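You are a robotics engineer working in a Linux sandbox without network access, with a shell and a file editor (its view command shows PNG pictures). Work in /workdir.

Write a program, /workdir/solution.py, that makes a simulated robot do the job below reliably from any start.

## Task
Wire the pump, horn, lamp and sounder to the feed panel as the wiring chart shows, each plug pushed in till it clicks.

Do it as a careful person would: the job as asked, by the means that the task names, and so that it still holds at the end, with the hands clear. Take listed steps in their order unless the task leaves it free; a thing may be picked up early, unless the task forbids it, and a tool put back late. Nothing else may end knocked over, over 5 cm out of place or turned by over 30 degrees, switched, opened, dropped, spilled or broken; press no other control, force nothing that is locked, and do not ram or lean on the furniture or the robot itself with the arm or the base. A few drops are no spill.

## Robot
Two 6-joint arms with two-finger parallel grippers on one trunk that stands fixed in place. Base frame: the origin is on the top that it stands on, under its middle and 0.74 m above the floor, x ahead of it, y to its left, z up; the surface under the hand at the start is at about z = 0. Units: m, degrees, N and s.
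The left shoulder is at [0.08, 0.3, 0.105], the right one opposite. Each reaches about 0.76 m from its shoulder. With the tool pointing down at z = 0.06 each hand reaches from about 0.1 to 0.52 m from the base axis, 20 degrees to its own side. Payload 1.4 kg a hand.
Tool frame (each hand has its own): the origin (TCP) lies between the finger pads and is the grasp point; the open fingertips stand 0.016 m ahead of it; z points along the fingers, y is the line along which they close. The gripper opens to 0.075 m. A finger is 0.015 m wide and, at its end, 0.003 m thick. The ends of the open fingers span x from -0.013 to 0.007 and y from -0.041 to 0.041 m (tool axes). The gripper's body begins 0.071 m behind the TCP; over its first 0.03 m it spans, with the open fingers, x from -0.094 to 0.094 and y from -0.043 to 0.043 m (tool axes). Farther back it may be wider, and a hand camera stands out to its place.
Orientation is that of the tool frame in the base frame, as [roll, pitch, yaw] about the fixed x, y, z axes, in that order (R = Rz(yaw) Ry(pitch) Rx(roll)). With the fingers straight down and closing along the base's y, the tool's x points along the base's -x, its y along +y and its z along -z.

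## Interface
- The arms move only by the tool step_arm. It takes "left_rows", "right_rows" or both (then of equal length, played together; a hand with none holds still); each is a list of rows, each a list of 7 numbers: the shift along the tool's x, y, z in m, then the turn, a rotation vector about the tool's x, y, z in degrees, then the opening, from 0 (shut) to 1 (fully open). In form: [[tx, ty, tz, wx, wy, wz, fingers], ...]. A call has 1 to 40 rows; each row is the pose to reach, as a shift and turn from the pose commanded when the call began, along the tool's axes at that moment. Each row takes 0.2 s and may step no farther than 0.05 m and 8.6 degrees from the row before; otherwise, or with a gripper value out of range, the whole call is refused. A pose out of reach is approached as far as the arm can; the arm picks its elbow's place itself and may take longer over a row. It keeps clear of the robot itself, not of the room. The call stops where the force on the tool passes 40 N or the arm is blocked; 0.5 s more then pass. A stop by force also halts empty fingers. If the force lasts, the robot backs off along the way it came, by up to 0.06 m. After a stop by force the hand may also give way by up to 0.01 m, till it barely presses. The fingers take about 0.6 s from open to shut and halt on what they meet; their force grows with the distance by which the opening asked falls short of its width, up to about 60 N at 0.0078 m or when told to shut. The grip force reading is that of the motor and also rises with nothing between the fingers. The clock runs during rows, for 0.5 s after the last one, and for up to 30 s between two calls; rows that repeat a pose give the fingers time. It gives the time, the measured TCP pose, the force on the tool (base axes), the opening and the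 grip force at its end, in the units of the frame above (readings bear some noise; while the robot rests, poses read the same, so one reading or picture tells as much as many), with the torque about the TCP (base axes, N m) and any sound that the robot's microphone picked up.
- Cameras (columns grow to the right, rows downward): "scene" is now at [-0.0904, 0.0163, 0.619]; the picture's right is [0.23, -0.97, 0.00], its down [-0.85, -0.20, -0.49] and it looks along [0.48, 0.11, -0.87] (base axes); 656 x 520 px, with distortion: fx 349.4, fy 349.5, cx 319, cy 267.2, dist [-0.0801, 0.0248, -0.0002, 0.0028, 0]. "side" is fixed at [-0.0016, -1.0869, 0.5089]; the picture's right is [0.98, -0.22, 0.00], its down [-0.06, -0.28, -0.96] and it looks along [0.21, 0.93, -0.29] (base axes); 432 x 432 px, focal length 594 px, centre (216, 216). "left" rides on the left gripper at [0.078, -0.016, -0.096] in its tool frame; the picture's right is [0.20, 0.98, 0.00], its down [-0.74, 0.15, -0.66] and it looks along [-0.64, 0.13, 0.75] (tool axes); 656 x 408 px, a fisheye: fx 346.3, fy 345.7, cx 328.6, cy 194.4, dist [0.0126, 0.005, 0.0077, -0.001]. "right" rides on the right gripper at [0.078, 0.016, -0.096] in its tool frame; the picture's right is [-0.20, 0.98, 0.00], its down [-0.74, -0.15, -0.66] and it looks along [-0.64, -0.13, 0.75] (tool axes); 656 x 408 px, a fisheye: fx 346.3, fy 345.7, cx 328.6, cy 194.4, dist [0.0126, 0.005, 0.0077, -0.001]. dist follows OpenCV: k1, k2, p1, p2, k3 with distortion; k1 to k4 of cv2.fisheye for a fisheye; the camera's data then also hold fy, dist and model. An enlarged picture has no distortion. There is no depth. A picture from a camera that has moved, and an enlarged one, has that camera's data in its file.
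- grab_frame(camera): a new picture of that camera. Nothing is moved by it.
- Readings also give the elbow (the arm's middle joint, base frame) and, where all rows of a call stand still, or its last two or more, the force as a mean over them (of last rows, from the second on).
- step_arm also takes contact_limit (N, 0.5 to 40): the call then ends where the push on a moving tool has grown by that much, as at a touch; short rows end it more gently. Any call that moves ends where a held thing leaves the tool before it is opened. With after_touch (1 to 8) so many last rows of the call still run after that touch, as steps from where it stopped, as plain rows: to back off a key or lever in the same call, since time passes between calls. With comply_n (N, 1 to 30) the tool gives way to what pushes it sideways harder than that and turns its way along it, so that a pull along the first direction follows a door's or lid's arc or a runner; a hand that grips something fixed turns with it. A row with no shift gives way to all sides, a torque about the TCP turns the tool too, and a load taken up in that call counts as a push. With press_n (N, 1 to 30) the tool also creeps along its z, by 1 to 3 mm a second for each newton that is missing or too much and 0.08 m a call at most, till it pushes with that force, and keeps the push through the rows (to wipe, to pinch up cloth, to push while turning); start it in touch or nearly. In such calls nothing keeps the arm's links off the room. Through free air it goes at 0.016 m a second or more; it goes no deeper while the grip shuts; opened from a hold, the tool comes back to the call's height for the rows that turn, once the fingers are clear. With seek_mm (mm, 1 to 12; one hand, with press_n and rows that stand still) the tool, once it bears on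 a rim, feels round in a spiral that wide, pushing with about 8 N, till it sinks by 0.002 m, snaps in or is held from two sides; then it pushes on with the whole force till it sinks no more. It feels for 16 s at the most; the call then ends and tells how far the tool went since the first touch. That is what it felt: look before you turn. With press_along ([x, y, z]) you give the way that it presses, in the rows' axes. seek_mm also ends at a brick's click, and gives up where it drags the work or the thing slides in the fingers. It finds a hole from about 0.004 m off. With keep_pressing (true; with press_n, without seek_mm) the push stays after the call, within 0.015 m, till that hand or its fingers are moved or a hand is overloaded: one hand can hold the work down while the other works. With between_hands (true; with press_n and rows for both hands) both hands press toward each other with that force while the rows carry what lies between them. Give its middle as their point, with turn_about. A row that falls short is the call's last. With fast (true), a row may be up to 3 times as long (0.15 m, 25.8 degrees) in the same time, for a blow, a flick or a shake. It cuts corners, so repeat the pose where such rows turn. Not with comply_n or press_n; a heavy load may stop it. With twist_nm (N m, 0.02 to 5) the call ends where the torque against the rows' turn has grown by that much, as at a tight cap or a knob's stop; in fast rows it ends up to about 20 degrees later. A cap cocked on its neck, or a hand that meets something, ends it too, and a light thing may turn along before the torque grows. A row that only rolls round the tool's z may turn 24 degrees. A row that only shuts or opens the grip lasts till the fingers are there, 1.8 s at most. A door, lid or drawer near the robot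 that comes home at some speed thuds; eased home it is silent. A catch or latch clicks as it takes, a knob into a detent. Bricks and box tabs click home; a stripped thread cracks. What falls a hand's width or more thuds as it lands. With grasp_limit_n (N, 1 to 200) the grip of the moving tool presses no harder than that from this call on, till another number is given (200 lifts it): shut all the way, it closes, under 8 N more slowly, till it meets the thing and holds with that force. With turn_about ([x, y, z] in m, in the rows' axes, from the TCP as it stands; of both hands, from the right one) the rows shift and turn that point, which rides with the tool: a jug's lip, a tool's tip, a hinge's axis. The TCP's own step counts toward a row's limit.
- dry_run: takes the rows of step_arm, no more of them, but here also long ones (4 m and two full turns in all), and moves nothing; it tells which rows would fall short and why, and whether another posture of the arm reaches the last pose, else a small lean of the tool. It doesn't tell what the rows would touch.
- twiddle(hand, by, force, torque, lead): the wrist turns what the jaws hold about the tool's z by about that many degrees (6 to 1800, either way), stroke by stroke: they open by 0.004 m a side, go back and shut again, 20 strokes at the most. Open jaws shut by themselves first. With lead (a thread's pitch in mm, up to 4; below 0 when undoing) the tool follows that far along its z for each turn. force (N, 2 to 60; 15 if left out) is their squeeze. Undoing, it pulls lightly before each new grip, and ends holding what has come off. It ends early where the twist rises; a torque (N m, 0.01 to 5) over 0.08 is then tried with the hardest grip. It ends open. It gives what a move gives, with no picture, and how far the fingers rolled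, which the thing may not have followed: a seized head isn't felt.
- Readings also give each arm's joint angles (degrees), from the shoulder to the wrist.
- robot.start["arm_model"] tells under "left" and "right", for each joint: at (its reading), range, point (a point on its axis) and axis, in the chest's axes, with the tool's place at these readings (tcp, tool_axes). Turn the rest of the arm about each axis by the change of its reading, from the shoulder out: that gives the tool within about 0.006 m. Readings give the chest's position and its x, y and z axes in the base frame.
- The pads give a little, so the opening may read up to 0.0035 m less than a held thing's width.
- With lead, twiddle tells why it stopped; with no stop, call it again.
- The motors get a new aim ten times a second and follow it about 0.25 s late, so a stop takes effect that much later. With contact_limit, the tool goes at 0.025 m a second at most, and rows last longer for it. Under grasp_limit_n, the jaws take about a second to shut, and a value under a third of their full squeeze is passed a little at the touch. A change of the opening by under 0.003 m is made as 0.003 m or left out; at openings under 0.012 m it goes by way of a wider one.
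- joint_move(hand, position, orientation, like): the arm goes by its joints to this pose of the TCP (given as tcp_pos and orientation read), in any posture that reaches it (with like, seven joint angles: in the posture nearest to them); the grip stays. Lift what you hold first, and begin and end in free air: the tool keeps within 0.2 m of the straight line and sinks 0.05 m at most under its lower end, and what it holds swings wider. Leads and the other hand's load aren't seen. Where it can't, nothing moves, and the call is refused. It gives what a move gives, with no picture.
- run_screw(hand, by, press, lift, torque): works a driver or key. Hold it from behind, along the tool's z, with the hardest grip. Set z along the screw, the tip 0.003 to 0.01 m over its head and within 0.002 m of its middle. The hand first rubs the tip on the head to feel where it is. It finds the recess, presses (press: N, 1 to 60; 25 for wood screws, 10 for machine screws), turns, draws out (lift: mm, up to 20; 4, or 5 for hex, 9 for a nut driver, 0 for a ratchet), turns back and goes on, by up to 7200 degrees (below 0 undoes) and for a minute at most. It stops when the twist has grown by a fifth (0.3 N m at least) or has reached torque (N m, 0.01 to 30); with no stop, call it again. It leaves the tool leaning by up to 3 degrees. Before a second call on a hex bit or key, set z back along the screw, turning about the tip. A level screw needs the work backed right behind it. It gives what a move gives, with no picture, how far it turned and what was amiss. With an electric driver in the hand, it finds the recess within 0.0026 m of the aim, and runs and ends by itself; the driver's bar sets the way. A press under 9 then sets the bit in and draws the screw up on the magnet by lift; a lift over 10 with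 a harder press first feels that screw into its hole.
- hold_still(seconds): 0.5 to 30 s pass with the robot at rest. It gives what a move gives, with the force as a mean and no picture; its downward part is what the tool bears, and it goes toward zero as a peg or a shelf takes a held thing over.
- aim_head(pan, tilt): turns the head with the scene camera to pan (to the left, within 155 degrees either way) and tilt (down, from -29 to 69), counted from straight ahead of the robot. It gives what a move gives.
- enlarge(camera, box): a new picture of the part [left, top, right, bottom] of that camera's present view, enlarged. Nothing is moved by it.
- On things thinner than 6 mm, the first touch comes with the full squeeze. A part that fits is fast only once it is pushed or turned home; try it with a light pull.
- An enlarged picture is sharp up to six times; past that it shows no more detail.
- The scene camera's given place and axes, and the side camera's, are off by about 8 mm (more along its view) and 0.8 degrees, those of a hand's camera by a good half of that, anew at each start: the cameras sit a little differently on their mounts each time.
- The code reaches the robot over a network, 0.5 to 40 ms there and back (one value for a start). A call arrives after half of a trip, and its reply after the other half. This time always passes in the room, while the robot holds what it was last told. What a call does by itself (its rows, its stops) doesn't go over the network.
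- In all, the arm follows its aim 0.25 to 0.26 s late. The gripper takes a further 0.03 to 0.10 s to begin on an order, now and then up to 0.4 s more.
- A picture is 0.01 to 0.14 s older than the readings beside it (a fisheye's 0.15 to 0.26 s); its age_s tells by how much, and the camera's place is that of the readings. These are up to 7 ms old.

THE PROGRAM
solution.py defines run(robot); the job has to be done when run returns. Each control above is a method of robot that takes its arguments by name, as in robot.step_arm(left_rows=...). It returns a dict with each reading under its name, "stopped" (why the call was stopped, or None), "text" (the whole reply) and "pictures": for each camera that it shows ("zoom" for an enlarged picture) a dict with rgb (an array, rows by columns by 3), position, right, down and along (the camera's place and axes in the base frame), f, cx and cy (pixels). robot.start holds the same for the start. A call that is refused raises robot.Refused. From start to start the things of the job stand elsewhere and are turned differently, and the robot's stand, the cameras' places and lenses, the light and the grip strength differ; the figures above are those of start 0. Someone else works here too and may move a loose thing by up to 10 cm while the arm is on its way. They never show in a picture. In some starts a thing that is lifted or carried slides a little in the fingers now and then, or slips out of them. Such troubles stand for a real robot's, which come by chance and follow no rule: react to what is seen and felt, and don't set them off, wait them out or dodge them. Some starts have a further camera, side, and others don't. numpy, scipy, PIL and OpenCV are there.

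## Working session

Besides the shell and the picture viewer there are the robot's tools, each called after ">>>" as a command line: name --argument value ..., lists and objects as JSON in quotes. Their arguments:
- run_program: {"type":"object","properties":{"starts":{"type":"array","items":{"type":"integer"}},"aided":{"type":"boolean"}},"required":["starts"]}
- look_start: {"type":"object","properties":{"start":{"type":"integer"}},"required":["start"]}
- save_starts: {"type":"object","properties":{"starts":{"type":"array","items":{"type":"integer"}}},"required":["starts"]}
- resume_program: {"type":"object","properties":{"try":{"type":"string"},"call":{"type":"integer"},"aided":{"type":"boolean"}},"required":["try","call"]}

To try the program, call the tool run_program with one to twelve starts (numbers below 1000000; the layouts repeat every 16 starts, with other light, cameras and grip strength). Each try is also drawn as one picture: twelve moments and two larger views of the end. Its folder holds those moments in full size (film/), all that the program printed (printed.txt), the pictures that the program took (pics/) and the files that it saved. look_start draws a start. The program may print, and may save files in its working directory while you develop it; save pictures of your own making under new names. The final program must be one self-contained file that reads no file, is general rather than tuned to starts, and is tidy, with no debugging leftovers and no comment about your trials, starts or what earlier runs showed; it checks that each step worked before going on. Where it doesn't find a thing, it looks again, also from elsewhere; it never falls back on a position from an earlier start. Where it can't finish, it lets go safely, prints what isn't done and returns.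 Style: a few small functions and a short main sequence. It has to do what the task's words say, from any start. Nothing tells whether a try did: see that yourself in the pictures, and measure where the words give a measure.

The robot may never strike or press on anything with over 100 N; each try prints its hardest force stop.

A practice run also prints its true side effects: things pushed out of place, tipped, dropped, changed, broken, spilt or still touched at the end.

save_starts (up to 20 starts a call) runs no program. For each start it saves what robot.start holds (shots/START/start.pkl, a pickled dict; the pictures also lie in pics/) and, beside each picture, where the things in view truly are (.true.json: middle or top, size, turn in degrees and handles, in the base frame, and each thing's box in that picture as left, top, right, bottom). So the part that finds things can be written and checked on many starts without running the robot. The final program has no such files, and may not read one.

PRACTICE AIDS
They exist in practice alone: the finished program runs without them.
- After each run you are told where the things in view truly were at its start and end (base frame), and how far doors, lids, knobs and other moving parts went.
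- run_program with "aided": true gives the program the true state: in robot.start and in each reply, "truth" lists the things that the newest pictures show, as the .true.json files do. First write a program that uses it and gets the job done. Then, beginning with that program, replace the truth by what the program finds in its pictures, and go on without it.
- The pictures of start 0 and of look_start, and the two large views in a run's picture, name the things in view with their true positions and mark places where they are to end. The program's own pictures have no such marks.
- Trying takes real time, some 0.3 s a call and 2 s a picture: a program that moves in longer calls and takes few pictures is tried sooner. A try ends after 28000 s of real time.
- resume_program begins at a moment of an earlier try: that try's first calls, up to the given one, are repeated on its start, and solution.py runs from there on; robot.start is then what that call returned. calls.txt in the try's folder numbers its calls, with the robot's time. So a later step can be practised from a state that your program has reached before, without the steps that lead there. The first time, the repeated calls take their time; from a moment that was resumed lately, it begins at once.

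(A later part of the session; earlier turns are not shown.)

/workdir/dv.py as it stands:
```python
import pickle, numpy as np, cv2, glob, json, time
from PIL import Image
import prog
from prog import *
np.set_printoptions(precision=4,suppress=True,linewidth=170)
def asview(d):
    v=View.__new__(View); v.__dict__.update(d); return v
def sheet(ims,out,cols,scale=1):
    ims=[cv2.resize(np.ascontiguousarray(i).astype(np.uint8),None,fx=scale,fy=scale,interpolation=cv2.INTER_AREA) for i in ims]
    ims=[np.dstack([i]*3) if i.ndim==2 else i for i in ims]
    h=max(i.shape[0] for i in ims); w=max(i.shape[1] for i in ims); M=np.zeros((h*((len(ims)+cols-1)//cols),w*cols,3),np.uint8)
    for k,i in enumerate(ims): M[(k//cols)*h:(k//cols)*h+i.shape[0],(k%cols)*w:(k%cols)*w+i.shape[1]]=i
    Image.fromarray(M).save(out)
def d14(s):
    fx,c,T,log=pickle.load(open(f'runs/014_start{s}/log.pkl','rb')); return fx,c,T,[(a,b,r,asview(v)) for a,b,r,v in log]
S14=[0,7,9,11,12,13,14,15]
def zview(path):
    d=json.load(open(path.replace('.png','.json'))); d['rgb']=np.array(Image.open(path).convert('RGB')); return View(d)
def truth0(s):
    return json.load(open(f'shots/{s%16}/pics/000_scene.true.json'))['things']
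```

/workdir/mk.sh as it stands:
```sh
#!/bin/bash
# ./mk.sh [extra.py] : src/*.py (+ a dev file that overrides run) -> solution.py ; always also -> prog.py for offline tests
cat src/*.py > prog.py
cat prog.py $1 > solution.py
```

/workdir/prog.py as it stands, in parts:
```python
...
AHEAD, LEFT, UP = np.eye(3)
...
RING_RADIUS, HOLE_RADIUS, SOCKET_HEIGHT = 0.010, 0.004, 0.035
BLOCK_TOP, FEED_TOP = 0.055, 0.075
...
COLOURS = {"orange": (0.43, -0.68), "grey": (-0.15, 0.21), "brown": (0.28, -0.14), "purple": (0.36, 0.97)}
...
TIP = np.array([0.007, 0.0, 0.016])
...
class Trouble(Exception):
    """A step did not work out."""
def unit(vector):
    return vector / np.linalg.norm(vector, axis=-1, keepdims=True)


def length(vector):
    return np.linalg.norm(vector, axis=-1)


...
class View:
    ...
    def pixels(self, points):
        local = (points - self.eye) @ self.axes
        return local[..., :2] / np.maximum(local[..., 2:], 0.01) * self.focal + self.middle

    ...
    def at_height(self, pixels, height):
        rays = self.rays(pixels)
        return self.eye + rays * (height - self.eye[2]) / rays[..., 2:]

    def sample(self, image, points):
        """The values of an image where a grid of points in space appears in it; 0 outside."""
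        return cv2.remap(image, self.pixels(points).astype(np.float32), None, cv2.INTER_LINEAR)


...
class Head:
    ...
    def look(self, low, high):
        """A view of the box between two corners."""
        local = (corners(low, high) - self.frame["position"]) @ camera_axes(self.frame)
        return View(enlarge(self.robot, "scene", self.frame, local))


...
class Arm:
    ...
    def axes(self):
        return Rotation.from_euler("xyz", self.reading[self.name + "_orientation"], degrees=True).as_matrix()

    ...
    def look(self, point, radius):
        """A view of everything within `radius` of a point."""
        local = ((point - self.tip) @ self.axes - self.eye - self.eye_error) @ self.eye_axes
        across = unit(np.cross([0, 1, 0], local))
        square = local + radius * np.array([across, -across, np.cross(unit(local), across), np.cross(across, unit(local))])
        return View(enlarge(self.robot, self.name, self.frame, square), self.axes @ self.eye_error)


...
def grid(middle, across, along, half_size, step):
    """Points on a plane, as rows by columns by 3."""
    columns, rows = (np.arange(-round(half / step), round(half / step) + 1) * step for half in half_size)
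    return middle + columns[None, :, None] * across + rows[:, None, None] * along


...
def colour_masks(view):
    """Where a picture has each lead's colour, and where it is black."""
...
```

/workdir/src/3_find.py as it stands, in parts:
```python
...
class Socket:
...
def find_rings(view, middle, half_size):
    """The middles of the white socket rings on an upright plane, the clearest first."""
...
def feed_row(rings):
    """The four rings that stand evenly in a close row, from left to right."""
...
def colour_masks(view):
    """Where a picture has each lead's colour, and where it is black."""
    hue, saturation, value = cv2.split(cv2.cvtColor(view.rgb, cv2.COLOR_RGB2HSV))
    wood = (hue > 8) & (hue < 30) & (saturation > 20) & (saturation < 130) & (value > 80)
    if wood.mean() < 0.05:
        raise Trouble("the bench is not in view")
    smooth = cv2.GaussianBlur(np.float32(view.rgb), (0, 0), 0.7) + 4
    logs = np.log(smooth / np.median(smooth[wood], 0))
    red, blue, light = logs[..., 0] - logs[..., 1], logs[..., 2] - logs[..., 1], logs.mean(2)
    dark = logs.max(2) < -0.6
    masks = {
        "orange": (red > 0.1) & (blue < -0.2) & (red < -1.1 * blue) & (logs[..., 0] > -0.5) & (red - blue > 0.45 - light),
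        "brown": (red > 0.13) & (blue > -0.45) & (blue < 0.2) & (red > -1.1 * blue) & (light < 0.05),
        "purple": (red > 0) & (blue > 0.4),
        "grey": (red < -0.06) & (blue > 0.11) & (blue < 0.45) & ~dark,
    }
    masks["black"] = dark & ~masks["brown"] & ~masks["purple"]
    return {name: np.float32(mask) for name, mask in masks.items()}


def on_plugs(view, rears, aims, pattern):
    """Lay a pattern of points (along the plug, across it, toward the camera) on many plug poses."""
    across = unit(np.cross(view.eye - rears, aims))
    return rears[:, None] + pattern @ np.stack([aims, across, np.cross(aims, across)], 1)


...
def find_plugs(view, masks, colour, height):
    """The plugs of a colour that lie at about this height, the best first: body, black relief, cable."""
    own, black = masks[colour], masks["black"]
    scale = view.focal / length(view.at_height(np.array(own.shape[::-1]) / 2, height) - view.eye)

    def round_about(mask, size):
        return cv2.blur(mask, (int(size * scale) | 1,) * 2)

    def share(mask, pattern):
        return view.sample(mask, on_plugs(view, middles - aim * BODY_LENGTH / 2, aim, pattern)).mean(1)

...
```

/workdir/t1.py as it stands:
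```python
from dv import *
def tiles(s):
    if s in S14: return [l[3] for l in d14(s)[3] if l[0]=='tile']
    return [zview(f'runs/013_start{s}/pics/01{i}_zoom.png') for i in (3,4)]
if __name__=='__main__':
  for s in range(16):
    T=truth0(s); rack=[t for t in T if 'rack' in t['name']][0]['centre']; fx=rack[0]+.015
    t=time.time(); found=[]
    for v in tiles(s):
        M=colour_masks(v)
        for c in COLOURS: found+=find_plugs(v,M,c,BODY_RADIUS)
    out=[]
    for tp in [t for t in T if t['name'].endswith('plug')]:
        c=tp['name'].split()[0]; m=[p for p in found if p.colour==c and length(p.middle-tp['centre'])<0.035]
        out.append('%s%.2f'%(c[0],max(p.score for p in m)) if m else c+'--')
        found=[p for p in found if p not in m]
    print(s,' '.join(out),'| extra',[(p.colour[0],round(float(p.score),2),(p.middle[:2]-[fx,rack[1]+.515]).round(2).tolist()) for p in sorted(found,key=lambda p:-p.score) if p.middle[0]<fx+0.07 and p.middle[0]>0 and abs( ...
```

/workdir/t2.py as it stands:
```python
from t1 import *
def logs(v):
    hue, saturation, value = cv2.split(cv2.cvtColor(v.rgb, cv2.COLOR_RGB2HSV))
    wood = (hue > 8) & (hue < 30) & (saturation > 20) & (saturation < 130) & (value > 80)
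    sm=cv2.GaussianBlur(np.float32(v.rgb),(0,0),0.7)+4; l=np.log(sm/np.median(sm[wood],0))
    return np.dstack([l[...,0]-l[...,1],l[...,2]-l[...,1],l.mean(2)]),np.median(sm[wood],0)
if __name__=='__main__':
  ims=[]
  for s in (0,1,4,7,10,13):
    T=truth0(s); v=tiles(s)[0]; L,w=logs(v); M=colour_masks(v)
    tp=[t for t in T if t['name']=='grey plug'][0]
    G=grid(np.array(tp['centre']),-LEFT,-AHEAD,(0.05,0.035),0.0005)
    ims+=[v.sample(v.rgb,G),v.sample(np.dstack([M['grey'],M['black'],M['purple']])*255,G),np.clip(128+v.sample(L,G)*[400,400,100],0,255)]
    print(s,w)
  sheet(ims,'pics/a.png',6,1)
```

```bash
cd /workdir && cat > t2b.py <<'E'
from t2 import *
ims=[]
for s,c,k in ((2,'orange',0),(12,'orange',0),(11,'orange',1),(8,'grey',1),(9,'grey',1),(13,'purple',1)):
    T=truth0(s); v=tiles(s)[k]; L,w=logs(v); M=colour_masks(v)
    tp=[t for t in T if t['name']==c+' plug'][k]
    G=grid(np.array(tp['centre']),-LEFT,-AHEAD,(0.05,0.035),0.0005)
    ims+=[v.sample(v.rgb,G),v.sample(np.dstack([M[c],M['black'],M['brown']])*255,G),np.clip(128+v.sample(L,G)*[200,200,100],0,255)]
    m=v.sample(M[c],G)>0.9; print(s,np.percentile(v.sample(L,G)[m],[10,50,90],axis=0).round(2).tolist())
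sheet(ims,'pics/a.png',6,1)
E
python t2b.py
```

```text
2 [[0.3, -0.71, -0.47], [0.38, -0.55, -0.28], [0.44, -0.39, -0.17]]
12 [[0.33, -0.94, -0.63], [0.42, -0.7, -0.36], [0.53, -0.48, -0.22]]
11 [[0.32, -0.98, -0.55], [0.38, -0.76, -0.28], [0.52, -0.49, -0.19]]
8 [[-0.13, 0.23, -0.57], [-0.12, 0.24, -0.32], [-0.11, 0.26, 0.62]]
9 [[-0.15, 0.21, -0.48], [-0.12, 0.25, -0.21], [-0.1, 0.27, 0.24]]
13 [[0.16, 0.65, -1.08], [0.39, 1.02, -0.37], [0.49, 1.16, -0.15]]
```

View /workdir/pics/a.png

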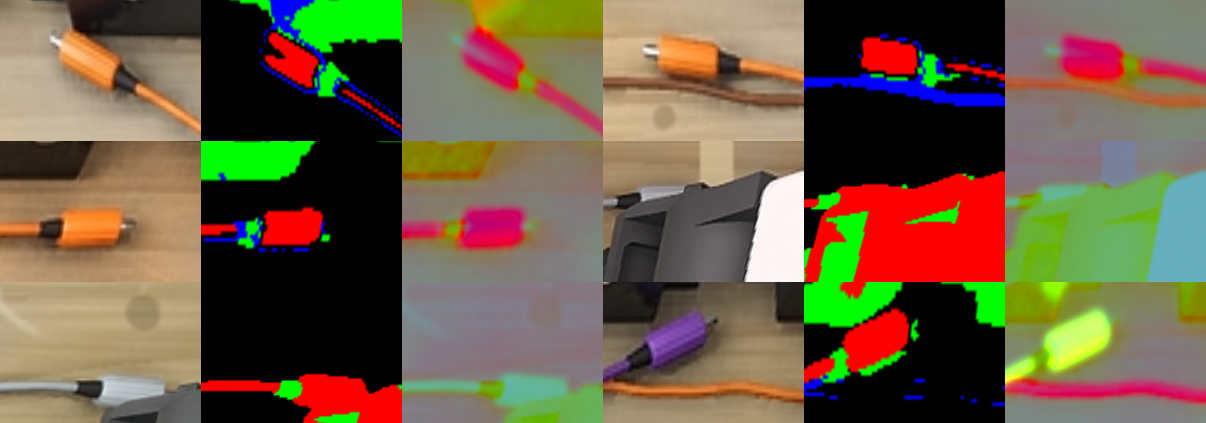

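```bash
cd /workdir && python - <<'E'
s=open('src/3_find.py').read()
i=s.index('    dark = logs.max(2)'); j=s.index('def on_plugs')
s=s[:i]+'''    dark = logs.max(2) < -0.6
    masks = {
        "orange": (red > 0.15) & (blue < -0.25) & (red < -1.2 * blue) & (logs[..., 0] > -0.45),
        "brown": (red > 0.13) & (blue > -0.45) & (blue < 0.2) & (red > -1.1 * blue) & (logs.mean(2) < 0.05),
        "purple": (red > 0) & (blue > 0.4),
        "grey": (red < -0.06) & (blue > 0.11) & (blue < 0.45) & ~dark,
        "black": dark,
    }
    return {name: np.float32(mask) for name, mask in masks.items()}


'''+s[j:]
s=s.replace("red, blue, light = logs[..., 0] - logs[..., 1], logs[..., 2] - logs[..., 1], logs.mean(2)","red, blue = logs[..., 0] - logs[..., 1], logs[..., 2] - logs[..., 1]")
s=s.replace('own, black = masks[colour], masks["black"]','own, black = masks[colour], masks["black"] * (1 - masks[colour])')
open('src/3_find.py','w').write(s)
E
cat > src/4_job.py <<'E'
# ---------------------------------------------------------------- reading the job

def word_shape(brightness):
    """The word on a white field, cut out and stretched to one size, so that two words can be compared."""
    white = np.percentile(brightness, 90)
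    _, labels, stats, _ = cv2.connectedComponentsWithStats(np.uint8(brightness > 0.75 * white), connectivity=4)
    field = np.zeros(brightness.shape, np.uint8)
    outline = cv2.convexHull(np.argwhere(labels == 1 + stats[1:, 4].argmax())[:, ::-1].astype(np.int32))
    field = cv2.erode(cv2.fillConvexPoly(field, outline, 1), np.ones((3, 3)))
    _, labels, stats, _ = cv2.connectedComponentsWithStats(field * (brightness < 0.6 * white))
    letters = 1 + np.flatnonzero(stats[1:, 3] > 0.7 * stats[1:, 3].max(initial=0))
    if not len(letters):
        raise Trouble("a label cannot be read")
    left, top, width, height = cv2.boundingRect(np.uint8(np.isin(labels, letters)))
    word = cv2.GaussianBlur(cv2.resize(np.float32(brightness[top:top + height, left:left + width]), (64, 20)), (0, 0), 1)
    return unit((word - word.mean()).ravel())


def pair_off(costs):
    return linear_sum_assignment(costs)[1]


def read_chart(view, middle):
    """The chart's rows from the top down: the colour of each lead and the shape of its device's name."""
    lean = unit(UP + 0.35 * AHEAD)
    rgb = view.sample(view.rgb, grid(middle + 0.16 * AHEAD + 0.15 * UP, -LEFT, -lean, (0.24, 0.16), 0.0004))
    brightness = cv2.GaussianBlur(rgb.min(2), (0, 0), 1)
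    paper = brightness > 0.85 * cv2.dilate(brightness, np.ones((25, 25)))
    _, _, stats, _ = cv2.connectedComponentsWithStats(np.uint8(paper), connectivity=4)
    boxes = [box for box in stats[1:] if 200 < box[2] < 400 and 2.5 < box[2] / box[3] < 6 and box[4] > 0.6 * box[2] * box[3]]
    if len(boxes) != len(COLOURS):
        raise Trouble("the chart cannot be read")
    tints, words = [], []
    for left, top, width, height, _ in sorted(boxes, key=lambda box: box[1]):
        row, column = int(top + 0.75 * height), int(left - 0.1 * width)
        tint = np.log(rgb[row - 4:row + 5, column - 4:column + 5].mean((0, 1)) + 4)
        tints.append(tint[[0, 2]] - tint[1])
        words.append(word_shape(brightness[top:top + height, left:left + width]))
    known = np.array(list(COLOURS.values()))
    names = np.array(list(COLOURS))[pair_off(length((tints - np.mean(tints, 0))[:, None] - (known - known.mean(0))))]
    return names.tolist(), np.array(words)


def rings_on_bench(view, middle, half_width, half_height):
    found = find_rings(view, middle, (half_width, half_height))
    return view.at_height(view.pixels(found), SOCKET_HEIGHT)


def read_job(head):
    """All the sockets, each with the colour of the lead that belongs in it."""
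    wide = head.look((0.25, -0.35, 0), (0.55, 0.35, 0.08))
    feeds = feed_row(rings_on_bench(wide, np.array([0.4, 0, SOCKET_HEIGHT]), 0.35, 0.14))
    middle = feeds.mean(0)
    colours, words = read_chart(head.look(middle + (0.1, -0.24, 0), middle + (0.24, 0.24, 0.27)), middle)
    devices, labels = [], []
    for side in (1, -1):
        centre = middle + side * 0.27 * LEFT
        view = head.look(centre - (0.03, 0.17, 0.03), centre + (0.05, 0.17, 0.05))
        for ring in rings_on_bench(view, centre, 0.17, 0.025)[:2]:
            top = grid(ring + (0.011, 0, BLOCK_TOP - SOCKET_HEIGHT), -LEFT, -AHEAD, (0.03, 0.016), 0.0003)
            devices.append(ring)
            labels.append(word_shape(view.sample(view.rgb.min(2), top)))
    if len(devices) != len(words):
        raise Trouble("not every device's socket is in view")
    likeness = words @ np.array(labels).T
    sockets = []
    for row, (colour, device) in enumerate(zip(colours, pair_off(-likeness))):
        sockets.append(Socket(f"feed {row + 1}", feeds[row], colour, feed=True))
        sockets.append(Socket(f"the device of row {row + 1}", devices[device], colour))
    return sockets


E
./mk.sh; python t1.py | cut -c1-60; cat > t3.py <<'E'
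from dv import *
ims=[]
for s in S14:
    fx,c,T,L=d14(s); out=[]
    for l in L[4:6]:
        v=l[3]; r=rings_on_bench(v,np.array([0.4,0,SOCKET_HEIGHT]),0.5,0.14); out.append(len(r))
        if l[1]>0:
            try: mid=feed_row(r).mean(0)
            except Trouble: mid=None
    rs=np.concatenate([rings_on_bench(l[3],np.array([fx,c,SOCKET_HEIGHT]),0.4,0.04) for l in L[6:8]])
    mid=feed_row(rs[np.abs(rs[:,1]-c)<0.1]).mean(0) if 0 else np.array([np.median(rs[:,0]),c,SOCKET_HEIGHT])
    cols,words=read_chart(L[8][3],mid); labels=[]
    for side,l in zip((1,-1),L[6:8]):
        v=l[3]; R=rings_on_bench(v,mid+side*0.27*LEFT,0.17,0.025); out.append(len(R))
        for ring in sorted(R[:2],key=lambda r:-r[1]):
            top=grid(ring+(0.011,0,BLOCK_TOP-SOCKET_HEIGHT),-LEFT,-AHEAD,(0.03,0.016),0.0003); b=v.sample(v.rgb.min(2),top)
            labels.append(word_shape(b))
            if s in (0,14): ims+=[b,cv2.resize(128+labels[-1].reshape(20,64)*1500,None,fx=3,fy=3).clip(0,255)]
    lk=words@np.array(labels).T; p=pair_off(-lk); d=lk[range(4),p]; lk[range(4),p]=-1
    print(s,out,cols,p,d.round(2),lk.max().round(2))
ims+=[cv2.resize(128+w.reshape(20,64)*1500,None,fx=3,fy=3).clip(0,255) for w in words]
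sheet(ims,'pics/a.png',4,1)
E
python t3.py
```

```text
0 o0.99 o0.99 g0.97 g1.00 b0.99 b0.98 p0.95 p0.90 | extra [(
1 o0.98 o0.94 g1.00 g1.00 b1.00 b0.98 p1.00 p0.84 | extra [(
2 o0.80 o0.99 g0.93 g1.00 b0.99 b0.99 p0.97 p0.86 | extra [(
3 o0.99 o1.00 g1.00 g1.00 b0.98 b0.98 p0.97 p0.93 | extra [(
4 o1.00 o1.00 g1.00 g0.99 b0.98 b0.99 p0.98 p0.86 | extra [(
5 o0.99 o1.00 g1.00 g0.99 b0.97 b1.00 p0.94 p0.90 | extra [(
6 o0.97 o1.00 g1.00 g1.00 b0.99 b0.96 p1.00 p0.94 | extra [(
7 o1.00 o1.00 g0.99 g1.00 b0.99 b0.96 p0.98 p0.86 | extra [(
8 o1.00 o0.99 g1.00 g0.60 b0.99 b0.96 p0.96 p0.88 | extra []
9 o1.00 o1.00 g1.00 g0.65 b1.00 b0.97 p0.94 p0.88 | extra [(
10 o1.00 o0.98 g0.94 g0.97 b1.00 b0.94 p1.00 p0.92 | extra [
11 o0.99 o0.99 g1.00 g1.00 b0.92 b0.90 p0.93 p0.89 | extra [
12 o0.97 o0.99 g1.00 g1.00 b0.98 b0.94 p0.93 p0.88 | extra [
13 o0.99 o1.00 g1.00 g1.00 b0.98 b0.98 p0.95 p0.75 | extra [
14 o1.00 orange-- g1.00 g1.00 b1.00 b1.00 p0.99 p0.89 | extr
15 o1.00 o1.00 g1.00 g1.00 b0.99 b0.97 p1.00 p0.92 | extra [Traceback (most recent call last):
  File "/workdir/t3.py", line 12, in <module>
    cols,words=read_chart(L[8][3],mid); labels=[]
               ~~~~~~~~~~^^^^^^^^^^^^^
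  File "/workdir/prog.py", line 398, in read_chart
    raise Trouble("the chart cannot be read")
prog.Trouble: the chart cannot be read
```

View /workdir/pics/a.png

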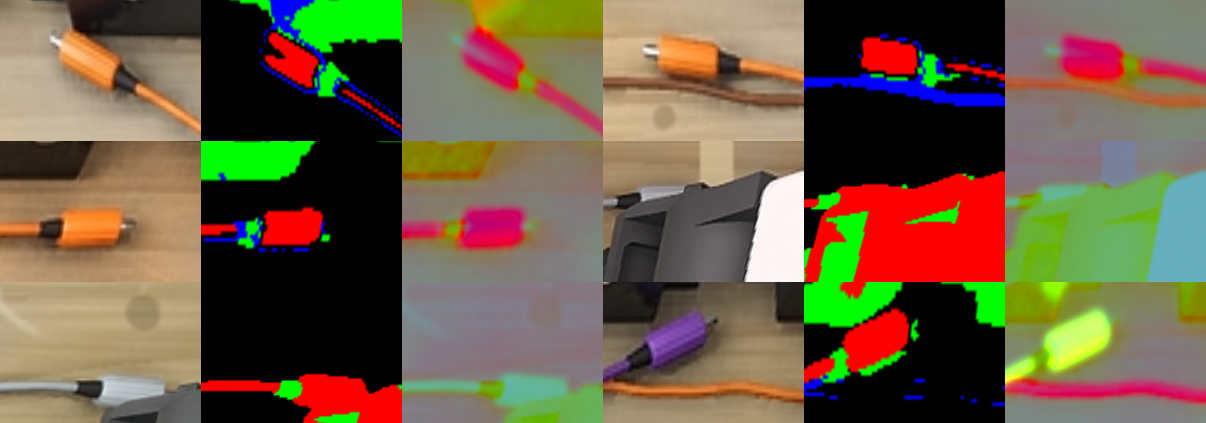

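```bash
cd /workdir && python - <<'E'
from dv import *
ims=[]
for s in (0,14):
    fx,c,T,L=d14(s); view=L[8][3]; middle=np.array([fx,c,.035])
    lean = unit(UP + 0.35 * AHEAD)
    rgb = view.sample(view.rgb, grid(middle + 0.16 * AHEAD + 0.15 * UP, -LEFT, -lean, (0.24, 0.16), 0.0004))
    b = cv2.GaussianBlur(rgb.min(2), (0, 0), 1); paper = b > 0.85 * cv2.dilate(b, np.ones((25, 25)))
    _, _, stats, _ = cv2.connectedComponentsWithStats(np.uint8(paper), connectivity=4); print(stats[stats[:,4]>5000])
    ims+=[rgb,paper*255]
sheet(ims,'pics/a.png',4,0.28)
E
```

```text
[[     0      0   1201    801 222471]
 [     0      0   1201    536 181075]
 [   180     96   1014    705 409892]
 [   824    195    311     77  17958]
 [   824    293    315     79  18350]
 [   824    393    317     81  18749]
 [   825    496    320     81  15489]
 [     0    543    177    118  18001]
 [     0    662    172    139  20416]
 [  1061    721    140     80   8733]]
[[     0      0   1201    801 222252]
 [     0      0   1201    801 595873]
 [   737    209    310     76  17841]
 [   738    308    313     78  18438]
 [   738    409    317     81  19021]
 [   739    514    320     82  15509]
 [     0    523     90    124  10103]
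 [  1117    525     84    233  16252]
 [     0    653     82    148  11155]
 [  1054    744    147     57   5652]]
```

View /workdir/pics/a.png

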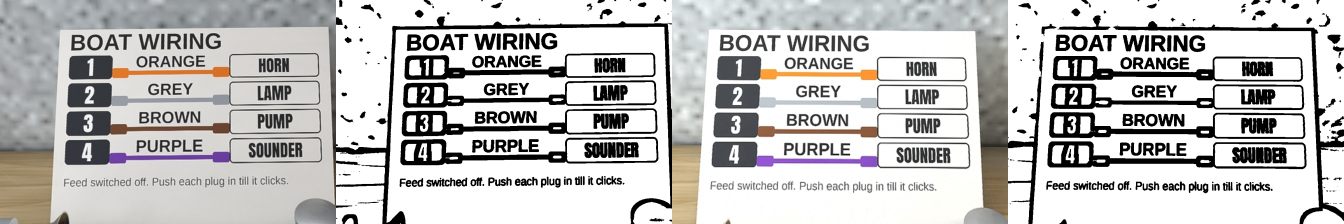

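```bash
cd /workdir && sed -i 's/box\[4\] > 0.6 \* box/box[4] > 0.4 * box/; s/(0.24, 0.16), 0.0004/(0.32, 0.16), 0.0004/; s/(0.1, -0.24, 0), middle + (0.24, 0.24, 0.27)/(0.1, -0.28, 0), middle + (0.22, 0.28, 0.25)/' src/4_job.py && ./mk.sh && python t3.py && cat > t4.py <<'E'
from dv import *
def fingertips(view, arm_tip, axes, gap):
    b=cv2.GaussianBlur(view.rgb.max(2),(0,0),1)
    dark=np.uint8(b<0.6*np.median(b[:len(b)//3]))
    dark=cv2.morphologyEx(dark,cv2.MORPH_OPEN,np.ones((3,3)))
    n,lab,st,_=cv2.connectedComponentsWithStats(dark)
    fingers=[i for i in np.argsort(-st[:,4]) if i and st[i,1]+st[i,3]==len(b)][:2]
    down=unit(np.diff(view.pixels(np.array([arm_tip,arm_tip-0.01*axes[:,2]])),axis=0)[0])
    out=[]
    for i in sorted(fingers,key=lambda i:st[i,0]):
        px=np.argwhere(lab==i)[:,::-1]; d=px@down; out.append(px[d<d.min()+3].mean(0))
    return np.array(out)
res={}
for s in S14:
    for tag,name,r,v in d14(s)[3]:
        if tag!='tips': continue
        A=Rotation.from_euler('xyz',r[name+'_orientation'],degrees=True).as_matrix(); tip=r[name+'_tcp_pos']+A@TIP; gap=r[name+'_finger_gap']
        px=fingertips(v,tip,A,gap)
        X=tip+np.outer([-1,1],A[:,1])*(gap/2+0.0015)
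        f=least_squares(lambda e:(v.pixels(X-A@e)-px).ravel(),np.zeros(3))
        res.setdefault(name,[]).append(f.x*1e3); print(s,name,(f.x*1e3).round(1),np.abs(f.fun).max().round(1),gap,end=' | ' if name=='left' else '\n')
for k,v in res.items(): print(k,np.mean(v,0),np.std(v,0))
E
python t4.py
```

```text
0 [9, 9, 2, 3] ['orange', 'grey', 'brown', 'purple'] [1 2 0 3] [0.9  0.97 0.98 0.93] 0.6Traceback (most recent call last):
  File "/workdir/t3.py", line 12, in <module>
    cols,words=read_chart(L[8][3],mid); labels=[]
               ~~~~~~~~~~^^^^^^^^^^^^^
  File "/workdir/prog.py", line 398, in read_chart
    raise Trouble("the chart cannot be read")
prog.Trouble: the chart cannot be read
python3.13: can't open file '/workdir/t4.py': [Errno 2] No such file or directory
```

View /workdir/pics/a.png

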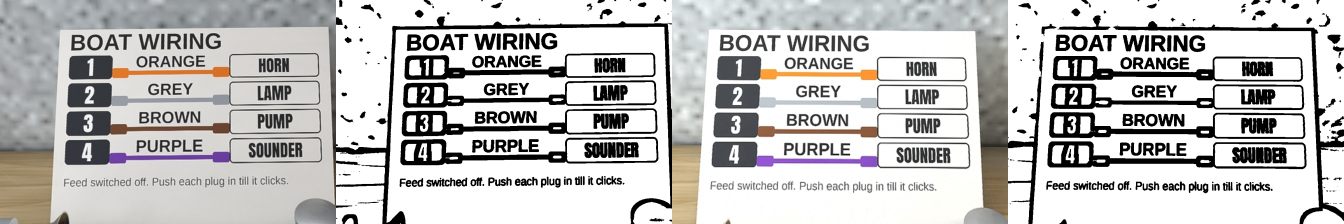

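```bash
cd /workdir && python - <<'E'
s=open('src/4_job.py').read()
i=s.index('    boxes = [box for'); j=s.index('    if len(boxes)')
s=s[:i]+'''    boxes = [box for box in stats[1:, :4] if 200 < box[2] < 400 and 2.5 < box[2] / box[3] < 6]
    boxes = [box for box in boxes if sum((abs(box - other)[[0, 2, 3]] < (40, 25, 12)).all() for other in boxes) > 2]
'''+s[j:]
s=s.replace("for left, top, width, height, _ in sorted","for left, top, width, height in sorted")
open('src/4_job.py','w').write(s)
E
./mk.sh; python t3.py; cat > t4.py <<'E'
from dv import *
def fingertips(view, arm_tip, axes, gap):
    b=cv2.GaussianBlur(view.rgb.max(2),(0,0),1)
    dark=np.uint8(b<0.6*np.median(b[:len(b)//3]))
    dark=cv2.morphologyEx(dark,cv2.MORPH_OPEN,np.ones((3,3)))
    n,lab,st,_=cv2.connectedComponentsWithStats(dark)
    fingers=[i for i in np.argsort(-st[:,4]) if i and st[i,1]+st[i,3]==len(b)][:2]
    down=unit(np.diff(view.pixels(np.array([arm_tip,arm_tip-0.01*axes[:,2]])),axis=0)[0])
    out=[]
    for i in sorted(fingers,key=lambda i:st[i,0]):
        px=np.argwhere(lab==i)[:,::-1]; d=px@down; out.append(px[d<d.min()+3].mean(0))
    return np.array(out)
res={}
for s in S14:
    for tag,name,r,v in d14(s)[3]:
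        if tag!='tips': continue
        A=Rotation.from_euler('xyz',r[name+'_orientation'],degrees=True).as_matrix(); tip=r[name+'_tcp_pos']+A@TIP; gap=r[name+'_finger_gap']
        px=fingertips(v,tip,A,gap)
        X=tip+np.outer([-1,1],A[:,1])*(gap/2+0.0015)
        f=least_squares(lambda e:(v.pixels(X-A@e)-px).ravel(),np.zeros(3))
        res.setdefault(name,[]).append(f.x*1e3); print(s,name,(f.x*1e3).round(1),np.abs(f.fun).max().round(1),gap,end=' | ' if name=='left' else '\n')
for k,v in res.items(): print(k,np.mean(v,0),np.std(v,0))
E
python t4.py
```

```text
0 [9, 9, 2, 3] ['orange', 'grey', 'brown', 'purple'] [1 2 0 3] [0.9  0.97 0.98 0.93] 0.6
7 [9, 9, 2, 2] ['orange', 'grey', 'brown', 'purple'] [1 2 0 3] [0.86 0.98 0.98 0.96] 0.56
9 [8, 11, 2, 2] ['orange', 'grey', 'brown', 'purple'] [1 2 0 3] [0.94 0.97 0.96 0.92] 0.58
11 [9, 8, 2, 2] ['orange', 'grey', 'brown', 'purple'] [1 2 0 3] [0.94 0.97 0.97 0.95] 0.57
12 [9, 9, 2, 2] ['orange', 'grey', 'brown', 'purple'] [1 2 0 3] [0.92 0.98 0.97 0.97] 0.54
13 [8, 7, 2, 2] ['orange', 'grey', 'brown', 'purple'] [1 2 0 3] [0.85 0.96 0.98 0.92] 0.54
14 [10, 10, 2, 2] ['orange', 'grey', 'brown', 'purple'] [1 2 0 3] [0.93 0.99 0.96 0.93] 0.59
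15 [11, 11, 2, 2] ['orange', 'grey', 'brown', 'purple'] [1 2 0 3] [0.95 0.97 0.97 0.94] 0.59
0 left [-2.3 -1.3  1.8] 0.8 0.0598 | 0 right [-2.7  0.5  6.8] 1.7 0.0598
7 left [0.6 0.6 0.3] 1.2 0.0601 | 7 right [-0.9  0.6  3.6] 0.2 0.0601
9 left [ 6.2  0.5 -7.9] 0.4 0.0599 | 9 right [-3.2 -1.9  6.2] 1.3 0.0599
11 left [-2.5  3.6  3.2] 0.6 0.06 | 11 right [ 0.2 -0.9  8.9] 0.7 0.06
12 left [-2.7  2.2  5.4] 0.4 0.0599 | 12 right [2.2 4.2 0.9] 2.1 0.0599
13 left [-0.4  1.4  4.1] 1.1 0.06 | 13 right [ 6.8 -5.6 -4.1] 1.0 0.06
14 left [ 4.4  5.4 -7.4] 1.2 0.0601 | 14 right [ 3.8 -0.5 -7.3] 2.0 0.0601
15 left [-6.8  2.2  8.8] 2.7 0.0601 | 15 right [-1.5 -3.8  1.1] 0.0 0.0601
left [-0.4348  1.8183  1.0479] [3.8953 1.9049 5.548 ]
right [ 0.5737 -0.9187  2.0237] [3.2243 2.7863 5.1987]
```

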